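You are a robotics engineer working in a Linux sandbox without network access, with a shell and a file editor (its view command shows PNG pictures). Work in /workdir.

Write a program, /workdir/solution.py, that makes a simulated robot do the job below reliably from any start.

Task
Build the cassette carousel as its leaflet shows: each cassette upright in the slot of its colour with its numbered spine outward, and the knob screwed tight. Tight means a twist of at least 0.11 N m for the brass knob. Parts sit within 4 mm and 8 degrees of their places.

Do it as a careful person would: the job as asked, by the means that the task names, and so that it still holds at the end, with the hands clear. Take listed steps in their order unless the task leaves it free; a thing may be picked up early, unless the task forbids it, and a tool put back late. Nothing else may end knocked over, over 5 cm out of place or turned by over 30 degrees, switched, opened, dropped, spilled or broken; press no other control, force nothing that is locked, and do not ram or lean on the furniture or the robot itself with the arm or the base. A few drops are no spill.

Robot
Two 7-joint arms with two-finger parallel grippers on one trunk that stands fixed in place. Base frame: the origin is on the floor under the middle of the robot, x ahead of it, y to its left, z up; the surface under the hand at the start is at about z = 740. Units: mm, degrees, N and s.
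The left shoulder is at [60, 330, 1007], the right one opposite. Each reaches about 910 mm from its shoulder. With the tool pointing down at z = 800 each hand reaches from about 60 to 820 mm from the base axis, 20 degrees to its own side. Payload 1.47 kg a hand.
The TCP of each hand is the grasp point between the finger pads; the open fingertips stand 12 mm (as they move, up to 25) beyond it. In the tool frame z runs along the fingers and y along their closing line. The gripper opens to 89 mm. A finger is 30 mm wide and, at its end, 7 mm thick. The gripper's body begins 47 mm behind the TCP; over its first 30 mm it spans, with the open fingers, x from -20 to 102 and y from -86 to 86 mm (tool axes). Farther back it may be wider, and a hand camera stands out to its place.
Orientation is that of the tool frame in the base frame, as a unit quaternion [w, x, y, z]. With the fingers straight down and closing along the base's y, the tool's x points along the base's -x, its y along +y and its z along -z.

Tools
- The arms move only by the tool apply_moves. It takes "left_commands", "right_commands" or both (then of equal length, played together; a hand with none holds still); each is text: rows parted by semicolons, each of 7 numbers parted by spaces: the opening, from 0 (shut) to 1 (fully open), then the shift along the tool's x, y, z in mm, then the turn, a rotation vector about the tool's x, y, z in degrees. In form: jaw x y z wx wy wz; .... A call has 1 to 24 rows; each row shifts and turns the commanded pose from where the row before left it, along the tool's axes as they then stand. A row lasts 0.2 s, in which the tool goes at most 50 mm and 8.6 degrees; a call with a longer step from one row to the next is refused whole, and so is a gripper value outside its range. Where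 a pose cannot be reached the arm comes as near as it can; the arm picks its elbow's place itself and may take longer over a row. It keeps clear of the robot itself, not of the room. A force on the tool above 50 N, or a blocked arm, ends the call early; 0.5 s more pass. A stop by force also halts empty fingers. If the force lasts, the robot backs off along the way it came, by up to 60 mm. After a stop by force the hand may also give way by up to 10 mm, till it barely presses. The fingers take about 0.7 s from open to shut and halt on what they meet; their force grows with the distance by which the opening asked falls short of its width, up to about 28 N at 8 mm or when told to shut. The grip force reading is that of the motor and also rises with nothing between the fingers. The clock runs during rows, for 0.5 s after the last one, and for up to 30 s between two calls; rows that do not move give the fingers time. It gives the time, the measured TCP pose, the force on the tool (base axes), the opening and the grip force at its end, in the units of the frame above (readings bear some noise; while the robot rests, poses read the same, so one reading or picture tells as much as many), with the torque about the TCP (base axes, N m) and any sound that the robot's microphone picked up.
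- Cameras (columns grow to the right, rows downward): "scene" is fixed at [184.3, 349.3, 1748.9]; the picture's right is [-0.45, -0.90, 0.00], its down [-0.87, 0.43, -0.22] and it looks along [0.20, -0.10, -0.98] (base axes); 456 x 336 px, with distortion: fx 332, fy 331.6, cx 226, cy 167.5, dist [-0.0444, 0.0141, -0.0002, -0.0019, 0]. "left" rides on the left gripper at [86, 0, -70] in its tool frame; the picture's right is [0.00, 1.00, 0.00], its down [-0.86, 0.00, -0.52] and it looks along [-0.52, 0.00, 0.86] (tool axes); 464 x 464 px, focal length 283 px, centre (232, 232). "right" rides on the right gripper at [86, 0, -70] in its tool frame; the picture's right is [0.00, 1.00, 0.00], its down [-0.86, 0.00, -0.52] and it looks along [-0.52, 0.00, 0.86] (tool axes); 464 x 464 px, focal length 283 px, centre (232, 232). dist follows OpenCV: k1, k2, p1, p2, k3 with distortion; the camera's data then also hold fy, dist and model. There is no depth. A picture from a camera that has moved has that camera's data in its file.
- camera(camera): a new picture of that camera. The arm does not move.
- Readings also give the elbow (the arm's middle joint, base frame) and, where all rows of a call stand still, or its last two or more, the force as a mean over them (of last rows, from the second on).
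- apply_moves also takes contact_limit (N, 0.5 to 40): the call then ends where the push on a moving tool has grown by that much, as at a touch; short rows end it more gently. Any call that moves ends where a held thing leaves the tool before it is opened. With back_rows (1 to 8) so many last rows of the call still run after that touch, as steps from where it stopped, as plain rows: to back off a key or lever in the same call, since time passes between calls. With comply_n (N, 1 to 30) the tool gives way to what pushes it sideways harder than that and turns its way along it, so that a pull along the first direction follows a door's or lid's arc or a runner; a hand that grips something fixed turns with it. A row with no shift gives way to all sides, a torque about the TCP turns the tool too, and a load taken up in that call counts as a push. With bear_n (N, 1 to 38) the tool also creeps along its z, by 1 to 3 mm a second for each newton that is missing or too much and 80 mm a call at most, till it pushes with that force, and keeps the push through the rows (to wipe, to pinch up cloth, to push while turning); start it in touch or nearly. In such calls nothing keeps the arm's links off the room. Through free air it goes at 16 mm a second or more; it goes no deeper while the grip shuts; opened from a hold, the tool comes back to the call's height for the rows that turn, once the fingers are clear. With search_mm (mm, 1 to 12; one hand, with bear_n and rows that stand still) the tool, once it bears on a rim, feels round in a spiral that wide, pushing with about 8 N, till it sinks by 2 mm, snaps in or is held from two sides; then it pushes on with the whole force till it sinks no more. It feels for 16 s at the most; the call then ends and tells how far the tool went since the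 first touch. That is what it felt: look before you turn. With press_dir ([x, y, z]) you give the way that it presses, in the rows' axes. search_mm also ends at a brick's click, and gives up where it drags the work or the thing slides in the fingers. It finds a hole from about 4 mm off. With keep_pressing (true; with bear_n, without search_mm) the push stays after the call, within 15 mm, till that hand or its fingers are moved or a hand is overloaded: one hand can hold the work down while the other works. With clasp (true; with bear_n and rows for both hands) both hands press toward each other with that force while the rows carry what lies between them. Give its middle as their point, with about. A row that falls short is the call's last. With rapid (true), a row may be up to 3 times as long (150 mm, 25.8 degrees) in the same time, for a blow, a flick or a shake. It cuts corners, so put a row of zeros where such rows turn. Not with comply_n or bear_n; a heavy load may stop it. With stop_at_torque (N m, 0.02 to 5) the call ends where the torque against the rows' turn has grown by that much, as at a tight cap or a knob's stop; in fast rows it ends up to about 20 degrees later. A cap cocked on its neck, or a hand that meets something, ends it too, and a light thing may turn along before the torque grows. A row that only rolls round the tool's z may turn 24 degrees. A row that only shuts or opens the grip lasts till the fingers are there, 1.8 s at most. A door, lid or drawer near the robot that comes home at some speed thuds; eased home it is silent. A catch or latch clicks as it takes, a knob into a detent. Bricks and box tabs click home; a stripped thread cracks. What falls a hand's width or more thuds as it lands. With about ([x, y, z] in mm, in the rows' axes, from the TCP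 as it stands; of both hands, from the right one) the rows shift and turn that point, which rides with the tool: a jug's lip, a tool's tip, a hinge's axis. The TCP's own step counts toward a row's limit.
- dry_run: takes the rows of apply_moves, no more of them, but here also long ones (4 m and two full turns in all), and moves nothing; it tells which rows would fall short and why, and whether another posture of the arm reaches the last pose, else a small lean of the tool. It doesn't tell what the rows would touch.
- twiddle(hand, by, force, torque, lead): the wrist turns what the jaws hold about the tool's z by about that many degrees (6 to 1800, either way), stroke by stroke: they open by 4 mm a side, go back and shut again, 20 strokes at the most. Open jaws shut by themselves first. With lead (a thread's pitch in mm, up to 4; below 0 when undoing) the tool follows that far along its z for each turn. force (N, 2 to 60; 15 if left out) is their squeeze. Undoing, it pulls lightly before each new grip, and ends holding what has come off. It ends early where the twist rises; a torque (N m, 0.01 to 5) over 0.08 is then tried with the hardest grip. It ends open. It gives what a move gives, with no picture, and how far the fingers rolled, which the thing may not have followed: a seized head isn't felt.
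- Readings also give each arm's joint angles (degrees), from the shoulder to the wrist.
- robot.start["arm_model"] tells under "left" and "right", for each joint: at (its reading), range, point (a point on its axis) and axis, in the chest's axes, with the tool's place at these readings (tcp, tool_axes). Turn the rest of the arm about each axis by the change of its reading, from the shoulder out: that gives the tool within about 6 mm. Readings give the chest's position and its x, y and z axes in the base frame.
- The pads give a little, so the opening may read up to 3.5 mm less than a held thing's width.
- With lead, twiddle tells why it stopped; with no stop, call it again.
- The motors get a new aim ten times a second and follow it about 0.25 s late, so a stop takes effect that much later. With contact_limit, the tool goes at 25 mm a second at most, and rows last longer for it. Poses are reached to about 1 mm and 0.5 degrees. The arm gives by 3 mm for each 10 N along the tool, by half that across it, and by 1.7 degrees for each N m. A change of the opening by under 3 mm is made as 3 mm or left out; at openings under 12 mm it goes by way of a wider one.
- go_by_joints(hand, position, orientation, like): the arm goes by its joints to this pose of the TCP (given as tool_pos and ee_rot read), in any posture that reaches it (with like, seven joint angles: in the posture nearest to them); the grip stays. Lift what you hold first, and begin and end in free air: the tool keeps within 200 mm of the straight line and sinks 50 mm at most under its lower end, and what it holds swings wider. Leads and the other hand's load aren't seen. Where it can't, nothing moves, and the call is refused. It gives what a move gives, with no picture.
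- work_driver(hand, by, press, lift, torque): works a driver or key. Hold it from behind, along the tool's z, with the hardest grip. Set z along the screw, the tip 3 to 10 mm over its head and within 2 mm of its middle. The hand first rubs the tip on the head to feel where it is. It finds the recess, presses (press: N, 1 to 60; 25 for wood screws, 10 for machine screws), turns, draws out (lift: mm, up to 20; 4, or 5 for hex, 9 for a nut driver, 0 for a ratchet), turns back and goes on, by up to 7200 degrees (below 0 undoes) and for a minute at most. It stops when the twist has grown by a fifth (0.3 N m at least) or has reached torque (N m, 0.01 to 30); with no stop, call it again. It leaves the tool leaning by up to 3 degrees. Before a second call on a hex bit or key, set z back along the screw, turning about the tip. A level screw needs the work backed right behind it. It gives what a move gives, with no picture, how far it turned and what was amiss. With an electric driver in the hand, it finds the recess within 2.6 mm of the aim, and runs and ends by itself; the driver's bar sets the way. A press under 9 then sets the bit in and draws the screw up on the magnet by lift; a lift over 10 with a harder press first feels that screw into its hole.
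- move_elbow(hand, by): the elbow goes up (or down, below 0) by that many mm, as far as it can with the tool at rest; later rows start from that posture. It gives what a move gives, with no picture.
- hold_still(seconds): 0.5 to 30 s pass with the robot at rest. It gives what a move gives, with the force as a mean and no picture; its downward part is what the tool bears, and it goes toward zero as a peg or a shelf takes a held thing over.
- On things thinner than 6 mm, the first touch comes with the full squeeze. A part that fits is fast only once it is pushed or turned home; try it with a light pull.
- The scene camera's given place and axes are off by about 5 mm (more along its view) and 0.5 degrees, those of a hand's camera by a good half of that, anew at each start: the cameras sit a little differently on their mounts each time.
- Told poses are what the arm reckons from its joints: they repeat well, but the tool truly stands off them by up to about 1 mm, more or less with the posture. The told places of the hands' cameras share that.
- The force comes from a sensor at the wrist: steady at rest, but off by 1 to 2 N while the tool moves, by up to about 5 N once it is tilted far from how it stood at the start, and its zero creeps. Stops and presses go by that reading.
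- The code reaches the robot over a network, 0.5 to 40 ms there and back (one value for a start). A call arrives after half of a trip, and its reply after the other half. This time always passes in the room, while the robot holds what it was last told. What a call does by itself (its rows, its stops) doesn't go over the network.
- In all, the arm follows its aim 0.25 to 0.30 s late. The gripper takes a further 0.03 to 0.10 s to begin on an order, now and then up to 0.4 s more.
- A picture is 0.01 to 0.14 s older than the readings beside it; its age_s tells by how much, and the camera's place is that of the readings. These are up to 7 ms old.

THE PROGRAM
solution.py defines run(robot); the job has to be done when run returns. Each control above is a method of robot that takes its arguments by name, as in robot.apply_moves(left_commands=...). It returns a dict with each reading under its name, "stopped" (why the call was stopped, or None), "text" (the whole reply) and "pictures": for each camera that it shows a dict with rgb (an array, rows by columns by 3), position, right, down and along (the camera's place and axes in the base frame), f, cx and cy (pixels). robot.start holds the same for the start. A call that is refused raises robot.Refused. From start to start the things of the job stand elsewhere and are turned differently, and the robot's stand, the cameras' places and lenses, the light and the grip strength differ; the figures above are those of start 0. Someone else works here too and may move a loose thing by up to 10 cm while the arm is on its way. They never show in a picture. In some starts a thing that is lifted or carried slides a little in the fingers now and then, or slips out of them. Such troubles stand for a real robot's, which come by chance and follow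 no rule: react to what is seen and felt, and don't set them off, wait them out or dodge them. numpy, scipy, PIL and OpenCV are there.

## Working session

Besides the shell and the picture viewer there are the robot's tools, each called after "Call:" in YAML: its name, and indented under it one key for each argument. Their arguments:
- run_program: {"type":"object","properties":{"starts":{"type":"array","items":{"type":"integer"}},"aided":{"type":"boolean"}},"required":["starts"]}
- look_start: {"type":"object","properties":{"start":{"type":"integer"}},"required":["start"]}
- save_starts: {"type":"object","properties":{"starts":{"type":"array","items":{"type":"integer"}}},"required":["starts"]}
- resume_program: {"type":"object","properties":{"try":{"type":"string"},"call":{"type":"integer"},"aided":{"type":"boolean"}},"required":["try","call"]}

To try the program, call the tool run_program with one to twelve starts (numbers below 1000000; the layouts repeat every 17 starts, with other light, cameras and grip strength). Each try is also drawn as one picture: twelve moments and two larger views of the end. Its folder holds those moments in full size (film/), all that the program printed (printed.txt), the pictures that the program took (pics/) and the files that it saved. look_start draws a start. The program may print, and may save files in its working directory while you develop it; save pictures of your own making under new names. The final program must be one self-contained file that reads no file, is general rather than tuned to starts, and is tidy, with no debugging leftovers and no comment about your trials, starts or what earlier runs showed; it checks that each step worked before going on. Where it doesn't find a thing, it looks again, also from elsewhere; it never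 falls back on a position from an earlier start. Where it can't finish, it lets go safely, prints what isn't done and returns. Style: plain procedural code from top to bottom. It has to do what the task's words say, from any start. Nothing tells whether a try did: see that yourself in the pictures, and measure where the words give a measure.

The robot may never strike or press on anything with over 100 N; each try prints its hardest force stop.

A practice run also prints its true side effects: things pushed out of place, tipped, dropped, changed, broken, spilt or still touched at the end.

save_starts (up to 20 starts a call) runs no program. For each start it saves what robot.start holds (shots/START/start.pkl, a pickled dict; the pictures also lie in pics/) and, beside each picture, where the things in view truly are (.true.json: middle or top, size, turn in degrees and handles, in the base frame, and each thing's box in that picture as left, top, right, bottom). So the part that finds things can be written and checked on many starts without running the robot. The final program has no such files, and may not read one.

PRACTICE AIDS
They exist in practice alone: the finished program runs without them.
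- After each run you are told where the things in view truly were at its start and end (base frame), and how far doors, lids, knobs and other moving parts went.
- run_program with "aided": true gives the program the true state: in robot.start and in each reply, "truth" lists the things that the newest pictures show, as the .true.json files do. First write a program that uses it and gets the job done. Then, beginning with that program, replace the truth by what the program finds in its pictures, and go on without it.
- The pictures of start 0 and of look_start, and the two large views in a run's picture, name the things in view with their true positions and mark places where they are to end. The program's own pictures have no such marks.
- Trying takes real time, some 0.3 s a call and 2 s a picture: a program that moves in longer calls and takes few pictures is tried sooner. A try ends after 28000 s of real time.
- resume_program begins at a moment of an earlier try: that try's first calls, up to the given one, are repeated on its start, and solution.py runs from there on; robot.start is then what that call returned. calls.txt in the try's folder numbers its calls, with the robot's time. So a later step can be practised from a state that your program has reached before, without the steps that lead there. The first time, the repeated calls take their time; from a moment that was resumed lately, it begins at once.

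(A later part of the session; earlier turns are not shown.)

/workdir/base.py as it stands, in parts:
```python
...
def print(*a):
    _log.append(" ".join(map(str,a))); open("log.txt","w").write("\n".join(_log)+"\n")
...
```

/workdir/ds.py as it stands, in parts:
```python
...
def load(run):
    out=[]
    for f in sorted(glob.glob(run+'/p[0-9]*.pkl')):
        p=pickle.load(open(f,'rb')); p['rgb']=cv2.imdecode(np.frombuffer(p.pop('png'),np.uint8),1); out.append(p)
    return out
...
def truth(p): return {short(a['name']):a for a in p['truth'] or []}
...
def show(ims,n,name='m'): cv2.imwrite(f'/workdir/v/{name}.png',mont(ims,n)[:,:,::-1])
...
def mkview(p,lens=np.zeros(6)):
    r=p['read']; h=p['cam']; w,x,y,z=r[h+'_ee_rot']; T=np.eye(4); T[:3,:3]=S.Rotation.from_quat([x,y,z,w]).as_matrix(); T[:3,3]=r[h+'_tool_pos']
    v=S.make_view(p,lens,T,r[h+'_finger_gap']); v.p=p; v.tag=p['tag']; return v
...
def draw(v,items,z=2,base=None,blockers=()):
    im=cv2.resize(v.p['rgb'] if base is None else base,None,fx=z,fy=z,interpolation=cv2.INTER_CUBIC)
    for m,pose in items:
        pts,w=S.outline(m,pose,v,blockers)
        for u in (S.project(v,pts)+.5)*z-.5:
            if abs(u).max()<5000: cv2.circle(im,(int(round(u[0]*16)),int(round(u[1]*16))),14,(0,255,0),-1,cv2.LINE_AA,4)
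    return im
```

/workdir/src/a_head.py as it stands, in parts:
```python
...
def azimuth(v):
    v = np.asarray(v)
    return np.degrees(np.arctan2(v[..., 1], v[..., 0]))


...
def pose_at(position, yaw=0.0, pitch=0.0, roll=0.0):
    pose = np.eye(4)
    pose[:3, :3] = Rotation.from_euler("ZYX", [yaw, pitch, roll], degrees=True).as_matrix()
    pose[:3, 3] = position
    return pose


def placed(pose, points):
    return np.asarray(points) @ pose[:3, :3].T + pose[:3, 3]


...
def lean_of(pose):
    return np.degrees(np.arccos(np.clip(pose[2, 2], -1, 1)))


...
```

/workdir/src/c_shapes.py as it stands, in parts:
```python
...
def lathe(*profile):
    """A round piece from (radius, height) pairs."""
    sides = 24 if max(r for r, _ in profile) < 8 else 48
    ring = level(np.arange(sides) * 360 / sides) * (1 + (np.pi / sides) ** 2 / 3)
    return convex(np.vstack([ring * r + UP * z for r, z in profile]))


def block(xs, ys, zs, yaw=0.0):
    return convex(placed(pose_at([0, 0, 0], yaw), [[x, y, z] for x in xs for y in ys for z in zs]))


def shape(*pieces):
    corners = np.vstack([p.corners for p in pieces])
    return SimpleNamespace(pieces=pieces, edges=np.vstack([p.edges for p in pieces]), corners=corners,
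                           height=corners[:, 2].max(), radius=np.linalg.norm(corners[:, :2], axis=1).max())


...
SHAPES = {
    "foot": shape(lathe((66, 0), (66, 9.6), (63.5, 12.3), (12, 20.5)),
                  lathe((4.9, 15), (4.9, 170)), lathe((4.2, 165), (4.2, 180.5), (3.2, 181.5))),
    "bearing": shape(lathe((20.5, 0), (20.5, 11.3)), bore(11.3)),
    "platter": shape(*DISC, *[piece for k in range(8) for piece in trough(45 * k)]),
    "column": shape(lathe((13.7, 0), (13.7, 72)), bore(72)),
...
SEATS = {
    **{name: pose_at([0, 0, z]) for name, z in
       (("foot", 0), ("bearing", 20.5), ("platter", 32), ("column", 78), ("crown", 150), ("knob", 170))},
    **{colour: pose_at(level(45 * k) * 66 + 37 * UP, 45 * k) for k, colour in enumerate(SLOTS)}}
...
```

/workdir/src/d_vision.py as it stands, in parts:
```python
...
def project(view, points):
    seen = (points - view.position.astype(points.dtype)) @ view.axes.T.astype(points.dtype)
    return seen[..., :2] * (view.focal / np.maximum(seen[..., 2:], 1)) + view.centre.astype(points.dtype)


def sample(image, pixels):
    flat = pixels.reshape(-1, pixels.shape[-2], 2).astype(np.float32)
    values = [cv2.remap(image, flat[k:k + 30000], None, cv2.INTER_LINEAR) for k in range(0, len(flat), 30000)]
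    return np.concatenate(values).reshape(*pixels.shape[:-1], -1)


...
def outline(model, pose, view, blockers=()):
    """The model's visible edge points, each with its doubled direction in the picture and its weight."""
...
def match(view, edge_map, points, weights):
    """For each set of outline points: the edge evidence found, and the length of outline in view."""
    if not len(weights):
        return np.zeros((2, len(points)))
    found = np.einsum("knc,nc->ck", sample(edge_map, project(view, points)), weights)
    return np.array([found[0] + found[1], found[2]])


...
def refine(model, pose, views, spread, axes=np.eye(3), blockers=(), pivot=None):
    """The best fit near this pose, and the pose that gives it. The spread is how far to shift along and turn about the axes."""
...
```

View /workdir/v/m.png

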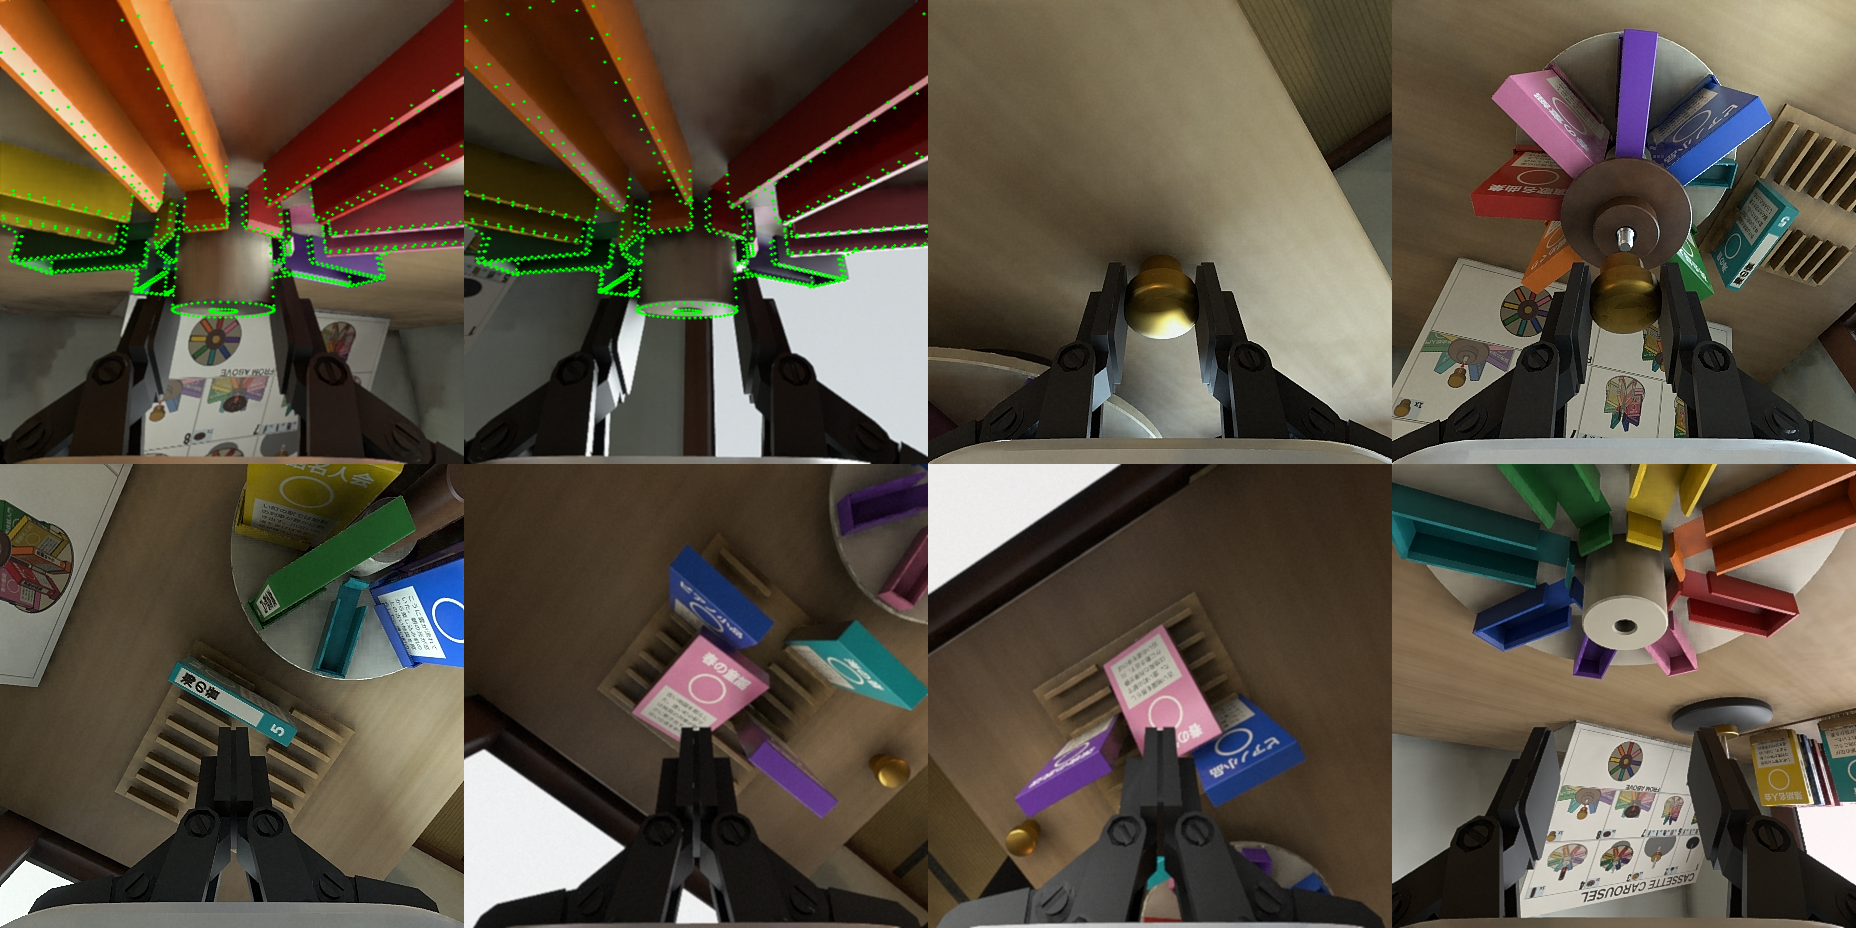

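```bash
cd /workdir && cat > t6.py <<'E'
from ds import *
from scipy.optimize import minimize
P=load('runs/027_start12'); ks=[85,86,87,88,89]
V=[mkview(P[k],P[k]['job']['lens']) for k in ks]; f=P[88]['job']['fixtures'][6]; print(np.round(f,1))
rack=S.pose_at([f[0],f[1],740],f[2])
def model(q):
    hl,yi,yo,h,px,py,pz=q
    return S.shape(S.block((-px,px),(-py,py),(0,pz)),*[S.block((x-hl,x+hl),(y+s*yi,y+s*yo),(1,h)) for x,y,_ in S.RACK_PLACES for s in(-1,1)])
def sc(q,soft):
    m=model(q); t=sum(S.match(v,v.soft if soft else v.sharp,*(lambda a:(a[0][None],a[1]))(S.outline(m,rack,v))) for v in V); return -float(t[0,0]/t[1,0])
q=np.array([28,9.5,13.5,24,94,88,4.])
for soft in (1,0):
  for it in range(2):
    for i,r in enumerate([5,1.5,1.5,6,8,8,2]):
        c=[q+np.eye(7)[i]*d for d in np.linspace(-r,r,9)/(1+it)/(2-soft)]; q=min(c,key=lambda a:sc(a,soft))
  print(q.round(1),sc(q,soft))
ims=[draw(V[3],[(model(q),rack)],2)[300:700,150:750]]
def rect(v,pose,o,a,b,w,h,z=3):
    u,t=np.meshgrid(np.arange(w*z)/z,np.arange(h*z)/z); X=np.array(o)+u[...,None]*np.array(a)+t[...,None]*np.array(b)
    return S.sample(v.p['rgb'],S.project(v,S.placed(pose,X)))
t=truth(P[88])['teal']; best=None
pose=S.pose_at([738-54.5,356,744+34.5],0,90,0)
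fit,pose=S.refine(S.CASSETTE,pose,V,[2,2,1,2,2,2]); print(fit,pose.round(2))
Q=load('runs/026_start2'); W=[mkview(Q[k],Q[k]['job']['lens']) for k in (46,47)]
pp=max([S.refine(S.CASSETTE,S.pose_at([867,379,748.3],y,0,90)@S.pose_at([0,0,-54.5]),W,[3,3,1,1,1,4]) for y in (-55,-145,35,125)],key=lambda a:a[0]); print(pp[0],pp[1].round(2))
s=np.sign(pp[1][2,1])
a=rect(W[1],pp[1],[-34.5,8.3*s,109],[1,0,0],[0,0,-1],69,109); b=rect(V[3],pose,[-34.5,-8.3,109],[0,1,0],[0,0,-1],17,109); c=rect(V[3],pose,[-34.5,-8.3,109],[1,0,0],[0,0,-1],69,109); d=rect(V[3],pose,[-34.5,8.3,109],[1,0,0],[0,0,-1],69,109)
ims.append(np.hstack([a,b,c,d])); show(ims,2)
E
python3 t6.py
```

```text
[7.001e+02 4.252e+02 1.000e-01 9.800e+01 9.000e+01 0.000e+00 7.680e+02]
[29.2  9.5 15.  16.5 94.  94.   5.2] -0.9439182281494141
[29.9  9.4 15.2 17.2 94.5 94.   4.8] -1.1711848974227905
0.944275989632408 [[ 1.0000e-02 -0.0000e+00  1.0000e+00  6.8390e+02]
 [ 0.0000e+00  1.0000e+00  0.0000e+00  3.5603e+02]
 [-1.0000e+00  0.0000e+00  1.0000e-02  7.7814e+02]
 [ 0.0000e+00  0.0000e+00  0.0000e+00  1.0000e+00]]
1.3166521548236185 [[-3.3000e-01 -0.0000e+00  9.4000e-01  8.1468e+02]
 [ 9.4000e-01 -0.0000e+00  3.3000e-01  3.6065e+02]
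 [ 0.0000e+00  1.0000e+00  1.0000e-02  7.4843e+02]
 [ 0.0000e+00  0.0000e+00  0.0000e+00  1.0000e+00]]
```

View /workdir/v/m.png

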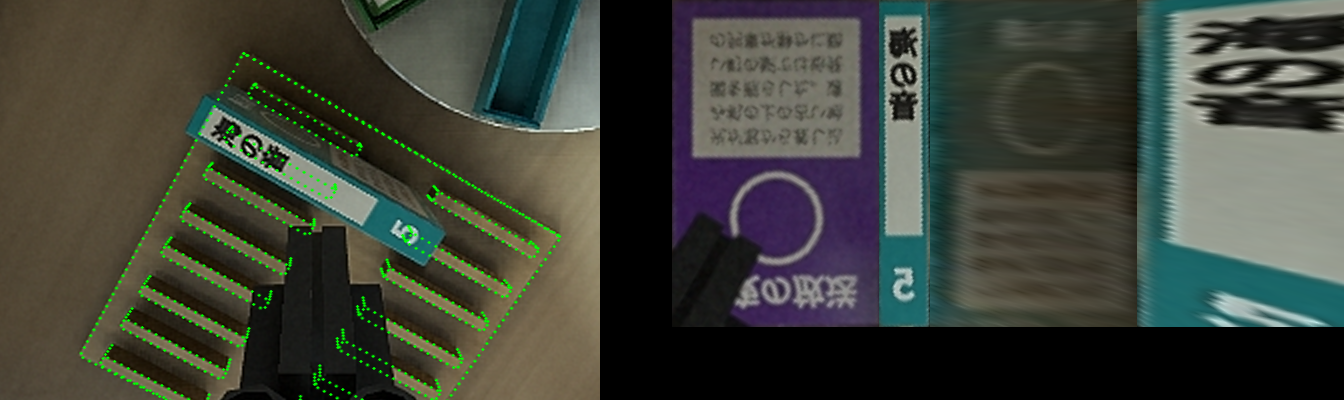

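```bash
cd /workdir && grep -H "relocate" runs/02[67]_start*/log.txt | python3 -c "
import sys,re,numpy as np
for l in sys.stdin:
    m=np.array(l.split('moved')[1].strip(' []\n').split(),float)
    if np.linalg.norm(m)>2.5: print(l.strip()[5:120])
"; grep -h "knob.*t[0-9]" runs/02[67]_start*/log.txt | sed 's/.*knob/knob/' | awk '{print $6}' | tr '\n' ' '; echo; grep -h -A1 "== knob" -A22 runs/027_start{5,6,8,9}/log.txt | grep -E "sink|twiddle [0-9]" | cut -c1-150; python3 - <<'E'
from ds import *
P=load('runs/027_start12'); print([k for k in P[84]['read']]); 
E
sed -n 1,3p runs/027_start12/calls.txt | cut -c1-200; grep -il "thud" runs/027_start12/*.txt
```

```text
t0 t0 t0 t0 t0 t6 t7 t6 t6 t6 t6 t7 t7 t7 t7 t6 t0 t0 t0 t0 
    sink 918.8 [-0.1  0.   0.3]
    sink 917.8 [-0.1  0.   1.7]
  twiddle 914. None 720. [-0.04  0.01  0.  ] -119.7
  twiddle 911.2 None 720. [-0.02  0.    0.  ] -121.
  twiddle 907.7 the twist at the wrist rose to the torque asked for 675. [-0.03  0.    0.  ] -67.9
    sink 920.2 [ 0.1 -1.3  1.9]
    sink 917.5 [-0.2 -2.9  0.8]
  twiddle 915.3 None 720. [0.   0.01 0.01] -65.2
  twiddle 912.9 None 720. [ 0.   -0.01  0.02] -66.5
  twiddle 911.2 the twist at the wrist rose to the torque asked for 680. [0.04 0.02 0.02] -9.6
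    sink 739.8 [0.1 0.8 4.1]
    sink 739.8 [0.6 0.5 2. ]
    sink 918.5 [ 0.3  0.2 -0.7]
    sink 917.5 [-0.4  0.3  0.3]
    sink 918.6 [-0.4  0.4 -0.4]
    sink 917.3 [0.2 1.8 0.7]
  twiddle 914.4 None 720. [ 0.05 -0.12 -0.02] -91.
  twiddle 913.5 None 720. [ 0.01 -0.09 -0.03] -90.3
  twiddle 911.9 the twist at the wrist rose to the torque asked for 677. [ 0.1  -0.14 -0.03] -33.8
['stopped', 'time', 'left_tool_pos', 'left_ee_rot', 'left_wrist_force', 'left_mean force', 'left_torque', 'left_finger_gap', 'left_grasp_force', 'left_joint angles', 'left_elbow', 'right_tool_pos', 'right_ee_rot', 'right_wrist_force', 'right_mean force', 'right_torque', 'right_finger_gap', 'right_grasp_force', 'right_joint angles', 'right_elbow', "left joints allow a turn about the tool's z of", 'chest position', 'chest axes']
1 4.2 s apply_moves
2 5.0 s apply_moves
3 5.7 s apply_movesTraceback (most recent call last):
  File "<string>", line 4, in <module>
    m=np.array(l.split('moved')[1].strip(' []\n').split(),float)
               ~~~~~~~~~~~~~~~~^^^
IndexError: list index out of range
```

```bash
cd /workdir && grep -H "relocate.*moved" runs/02[67]_start*/log.txt | python3 -c "
import sys,re,numpy as np
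for l in sys.stdin:
    m=np.array(l.split('moved')[1].strip(' []\n').split(),float)
    if np.linalg.norm(m)>2.5: print(l.strip()[5:120])
"; grep -h "picked" runs/02[67]_start*/log.txt | python3 -c "
import sys,re,numpy as np,collections
D=collections.defaultdict(list)
for l in sys.stdin:
    w=l.split(); n=w[1] if w[1] in('foot','bearing','platter','column','crown','knob') else 'cas'
    m=np.array(l.split('moved')[1].strip(' []\n').split(),float); D[n].append((float(w[w.index('gap')+1]),float(w[w.index('fit')+1]),np.linalg.norm(m)))
for n,a in D.items(): a=np.array(a); print(n,len(a),a.min(0).round(2),a.max(0).round(2))
"; grep -h "^  grip" runs/02[67]_start*/log.txt | python3 -c "
import sys,numpy as np,collections
D=collections.defaultdict(list)
for l in sys.stdin:
    w=l.split(); n=w[1] if w[1] in('foot','bearing','platter','column','crown','knob') else 'cas'; D[n].append(float(w[3]))
for n,a in D.items(): print(n,len(a),min(a),np.median(a))
"; grep -c "aim" runs/02[67]_start*/log.txt | tr '\n' ' ' | sed 's/runs.//g;s/.log.txt//g'; grep -h "aim" runs/02[67]_start{1,2,3,5,6,8,9}/log.txt 2>/dev/null | grep -v "(0, 0)"; sed -n 62,84p runs/027_start8/log.txt | cut -c1-100
```

```text
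027_start13/log.txt:  relocate foot 1.05 [742.2  36.5 740. ] 0. moved [ 91.2 -34.7]
027_start5/log.txt:  relocate purple 1.11 [588.1 347.2 744. ] 179. moved [-10.1   0.2]
027_start5/log.txt:  relocate blue 1.07 [701.1 286.9 740. ] 179.9 moved [ -0.8 -14.2]
column 9 [26.7   0.99  0.07] [28.2   1.31  1.14]
crown 11 [38.1   0.85  0.12] [40.    1.2   0.97]
bearing 15 [39.9   0.91  0.31] [42.    1.27  1.93]
platter 9 [40.    0.53  0.62] [41.9   0.68  3.66]
cas 64 [16.6   0.51  0.14] [18.4   1.39  3.31]
knob 12 [31.5   0.54  0.24] [31.9   1.16  1.6 ]
foot 4 [9.9  1.06 0.16] [10.1   1.19  0.89]
bearing 13 0.89 1.15
platter 32 0.58 0.845
column 8 0.77 0.97
cas 76 0.68 0.985
crown 10 0.68 0.815
knob 20 0.71 0.855
026_start1:26 026_start2:12 026_start3:16 027_start10:1 027_start11:1 027_start12:24 027_start13:0 027_start14:1 027_start4:12 027_start5:17 027_start6:14 027_start8:18 027_start9:16   aim platter [-0.21  2.5 ] (0, 2)
  aim platter [ 0.28 -0.71] (0, -2)
  aim blue [-1.8  -0.26] (0, 2)
  aim blue [1.7 0.2] (0, -2)
  aim blue [-1.4  1.8] (2, 1)
  aim blue [ 0.55 -1.3 ] (-2, -1)
  aim blue [1.61 2.68] (2, -1)
  aim blue [-0.87 -2.03] (-2, 1)
  aim blue [-3.8 -0.6] (0, 4)
  aim blue [ 3.8 -1. ] (0, -4)
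  aim blue [0.3 5.3] (4, 0)
  aim blue [-0.7 -3.3] (-4, 0)
  aim knob [1.7  0.07] (0, 2)
  aim knob [-1.54  0.34] (0, -2)
  aim platter [0.36 2.28] (0, 2)
  aim crown [1.34 1.24] (0, 2)
  aim crown [-1.15 -0.92] (0, -2)
  aim platter [-0.12  1.65] (0, 2)
  aim platter [ 0.15 -2.2 ] (0, -2)
  aim platter [2.07 1.1 ] (2, 1)
  aim blue [-1.12  1.51] (0, 2)
  aim teal [1.07 0.12] (0, 2)
  aim pink [-1.47 -1.23] (0, 2)
  aim platter [-0.82  1.16] (0, 2)
  aim platter [ 0.27 -2.43] (0, -2)
  aim platter [1.68 0.77] (2, 1)
  aim platter [-1.02 -1.65] (-2, -1)
  aim platter [ 2.28 -1.13] (2, -1)
  aim red [-2.78  1.8 ] (0, 2)
  aim red [ 1.68 -1.05] (0, -2)
  aim red [-1.33  2.11] (2, 1)
  pic 16 call 109 foot [684.0, 113.0, 831.0] y165.0 t0 z[740.0, 922.0]
  relocate foot 1.05 [684.8 114.6 740. ] 11. moved [1.04 0.75]
    press [  0.    0.  876.6] [0. 0. 0.]
    press [  0.   -0.2 868.8] [ 0.4 -0.1  0. ]
    press [  0.3  -0.6 864.1] [-0.4 -0.7  3.6]
    press [  0.6  -0.6 863.9] [-1.   0.3 13.8]
    press [  0.8  -0.6 863.7] [-2.9  1.5 23.8]
    press [  2.5  -0.3 856.3] [ 0.4  0.6 23.9]
    press [  2.5  -0.3 851.4] [-0.4  1.5 27.4]
    press [  2.2  -0.3 843.7] [ 2.1  1.  27.4]
    press [  2.2  -0.1 835.8] [ 2.   0.7 26.6]
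    press [  1.9   0.1 827.5] [ 1.9  0.8 27.5]
    press [  1.4   0.5 818.4] [ 2.3  0.6 26.1]
    press [  1.1   0.6 812.4] [ 2.4  1.2 27.8]
    press [  1.    0.7 802.2] [ 1.2  0.9 26.1]
    press [  1.    0.7 794.9] [ 1.9  1.1 26.3]
    press [  1.2   0.5 787. ] [ 0.1  1.1 27.4]
    press [  0.9   0.9 779. ] [ 1.4  1.6 26.7]
    press [  0.4   0.1 772.6] [-0.4  0.6 29.5]
    press [  0.6  -0.2 772.3] [-2.6  1.3 34.3]
    press [  0.6  -0.1 772.2] [-4.2  1.6 40.3]
    ! apply_moves call 131  the force on the tool passed its limit at 51 [-0.4 -1.4  2.3]
    press [  0.4  -0.5 773.1] [-0.1 -1.3  2.4]
```

```bash
cd /workdir && cat > t7.py <<'E'
from ds import *
import sys,glob
S.log=lambda *a:None
rows=[]
for r in sorted(glob.glob('runs/02[67]_start*')):
    P=load(r)
    for k,p in enumerate(P):
        j=p['job']
        if j['held']!=None and P[k-1]['job']['held']==None and j['held']!='foot' and (j['held'] not in S.SLOTS):
            n=j['held']; q=P[k-1]; v0=mkview(q,j['lens']); pose=q['job']['poses'][n]; m=S.SHAPES[n]
            ax=S.pose_at([0,0,0],S.azimuth(v0.tool[:3,1])+90)[:3,:3]
            job=S.SimpleNamespace(**q['job']); 
            if np.linalg.norm(pose[:2,3]-v0.tool[:2,3])>30: continue
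            f0,p0=S.refine(m,pose,[v0],[.2,1.5,0,0,0,0],ax)
            g=np.linalg.inv(v0.tool)@p0; v=mkview(p,j['lens']); ax=S.pose_at([0,0,0],S.azimuth(v.tool[:3,1])+90)[:3,:3]
            t=truth(p); 
            if n not in t or 'foot' not in t: continue
            foot=P[k+1]['job']['poses']['foot'][:3,3]*[1,1,0]-np.array(t['foot']['centre'])*[1,1,0]
            e=lambda G:((S.placed(v.tool@G,[0,0,m.height/2])-np.array(t[n]['centre'])-foot)@ax).round(1)
            print(r[5:],n,'old',e(j['grip']),'new',e(g),'gy %.1f'%g[1,3],'fit %.2f'%f0,'tilt',t[n]['tilt'],'lean %.1f'%S.lean_of(v.tool@g))
E
python3 t7.py | sort -k2,2 -s | cut -c5-
```

```text
start1 bearing old [ 0.5  0.7 -0. ] new [ 0.7  0.6 -0. ] gy 0.1 fit 1.02 tilt 0 lean 0.3
start2 bearing old [-1.1 -0.2  0.2] new [-0.8 -0.2  0.2] gy 0.2 fit 1.12 tilt 0 lean 0.3
start1 column old [-1.3 -0.3 -0.6] new [-1.2 -0.3 -0.6] gy 0.2 fit 1.17 tilt 1 lean 0.4
start2 column old [-1.4 -0.  -0.7] new [-1.5 -0.  -0.7] gy -0.0 fit 1.13 tilt 0 lean 0.2
start1 crown old [-0.5  0.5 -0.1] new [-0.5  0.5 -0.1] gy 0.2 fit 1.20 tilt 0 lean 0.2
start2 crown old [-0.5  0.9 -0.3] new [-0.4  0.9 -0.3] gy -0.4 fit 1.03 tilt 0 lean 0.1
start1 knob old [-1.2  0.2  0.4] new [-1.2  0.2  0.4] gy 0.1 fit 0.98 tilt 0 lean 0.2
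start1 platter old [-2.   0.2  0.7] new [0.5 1.4 0.7] gy -0.2 fit 0.44 tilt 0 lean 0.0
start2 platter old [-0.3 -0.1  0.2] new [0.5 0.2 0.2] gy 0.4 fit 0.58 tilt 0 lean 0.2Traceback (most recent call last):
  File "/workdir/t7.py", line 18, in <module>
    foot=P[k+1]['job']['poses']['foot'][:3,3]*[1,1,0]-np.array(t['foot']['centre'])*[1,1,0]
         ~^^^^^
IndexError: list index out of range
```

```bash
cd /workdir && python3 - <<'E'
s=open('t7.py').read()
s=s.replace("if j['held']!=None and","if k+1<len(P) and j['held']!=None and")
s=s.replace("""            print(r[5:],n""","""            stud=S.shape(S.lathe((4.9,150),(4.9,170)),S.SHAPES['foot'].pieces[2]); fp=P[k+1]['job']['poses']['foot']
            bl=[(m,v.tool@g)]+([(S.SHAPES['crown'],fp@S.SEATS['crown'])] if n=='knob' else [])
            fs,ps=S.refine(stud,fp,[v],[1,1,0,0,0,0],ax,bl); ds=(ps-fp)[:3,3]@ax
            print(r[8:],n,'new',e(g)[:2],'stud',(e(g)-ds).round(1)[:2],'fs %.2f'%fs,'tilt',t[n]['tilt']); continue
            print(r[5:],n""")
open('t7.py','w').write(s)
E
python3 t7.py | sort -k2,2 -s | sed 's/^_start//' | paste - - | column -t -s$'\t'
```

```text
bash: column: command not found
```

```bash
cd /workdir && python3 t7.py | sort -k2,2 -s | sed 's/^_start//' | paste - -
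```

```text
1 bearing new [0.7 0.6] stud [-0.4  0.5] fs 0.61 tilt 0	2 bearing new [-0.8 -0.2] stud [-2.2 -0.5] fs 0.37 tilt 0
3 bearing new [0.2 0.8] stud [-0. -0.] fs 0.80 tilt 0	10 bearing new [1.4 0.7] stud [0.3 0.5] fs 0.37 tilt 0
11 bearing new [-0.9 -0.4] stud [-1.5 -0.5] fs 0.82 tilt 0	12 bearing new [0.6 0.6] stud [-0.9  0.6] fs 0.77 tilt 1
13 bearing new [ 1.5 -0.2] stud [ 1.5 -0.2] fs 0.00 tilt 0	14 bearing new [-0.4 -0.5] stud [-0.8 -0. ] fs 0.70 tilt 0
4 bearing new [1.2 0.4] stud [-0.1  0.7] fs 0.57 tilt 0	5 bearing new [1.3 0.2] stud [0.2 0.1] fs 0.68 tilt 0
6 bearing new [ 2.7 -0.7] stud [ 3.1 -0.7] fs 0.32 tilt 0	8 bearing new [1.2 0.2] stud [-0.1  0.3] fs 0.71 tilt 0
9 bearing new [1.5 0.4] stud [-0.8  0.3] fs 0.53 tilt 0	1 column new [-1.2 -0.3] stud [-1.7 -0.4] fs 0.65 tilt 1
2 column new [-1.5 -0. ] stud [-1.7 -0.2] fs 0.66 tilt 0	3 column new [-0.9 -0.6] stud [-2.7 -0.8] fs 0.58 tilt 0
12 column new [0.9 1.2] stud [0.7 0.2] fs 0.47 tilt 1	5 column new [ 0.2 -0. ] stud [-0.1  1.1] fs 0.60 tilt 0
6 column new [-0.9  0.4] stud [-1.5  0. ] fs 0.51 tilt 1	8 column new [-0.8 -0.1] stud [-0.7 -0.3] fs 0.78 tilt 1
9 column new [0.4 1. ] stud [-0.6  1.2] fs 0.76 tilt 1	1 crown new [-0.5  0.5] stud [-0.5  0.5] fs 0.00 tilt 0
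2 crown new [-0.4  0.9] stud [-0.4  0.9] fs 0.00 tilt 0	3 crown new [-0.4 -1.1] stud [-0.4 -1.1] fs 0.00 tilt 0
12 crown new [0.5 0. ] stud [0.5 0. ] fs 0.00 tilt 0	5 crown new [-0.9 -1. ] stud [-0.9 -1. ] fs 0.00 tilt 1
6 crown new [-0.7 -1.1] stud [-0.7 -1.1] fs 0.00 tilt 0	8 crown new [-0.2  0.6] stud [-0.2  0.6] fs 0.00 tilt 0
9 crown new [-0.3  0.6] stud [-0.3  0.6] fs 0.00 tilt 0	1 knob new [-1.2  0.2] stud [-1.1 -0.3] fs 1.14 tilt 0
12 knob new [ 0.5 -0.3] stud [ 0.3 -0.4] fs 1.23 tilt 6	1 platter new [0.5 1.4] stud [0.5 1.4] fs 0.00 tilt 0
2 platter new [0.5 0.2] stud [0.5 0.2] fs 0.00 tilt 0	3 platter new [-0.2  0.2] stud [-0.2  0.2] fs 0.00 tilt 0
12 platter new [1.9 0.6] stud [1.9 0.6] fs 0.00 tilt 0	4 platter new [0.5 0. ] stud [0.5 0. ] fs 0.00 tilt 0
5 platter new [-0.2  0.3] stud [-0.2  0.3] fs 0.00 tilt 1	6 platter new [0.7 0.4] stud [0.7 0.4] fs 0.00 tilt 0
8 platter new [0.7 0.4] stud [0.7 0.4] fs 0.00 tilt 0	9 platter new [ 0.3 -0.4] stud [ 0.3 -0.4] fs 0.00 tilt 0
```

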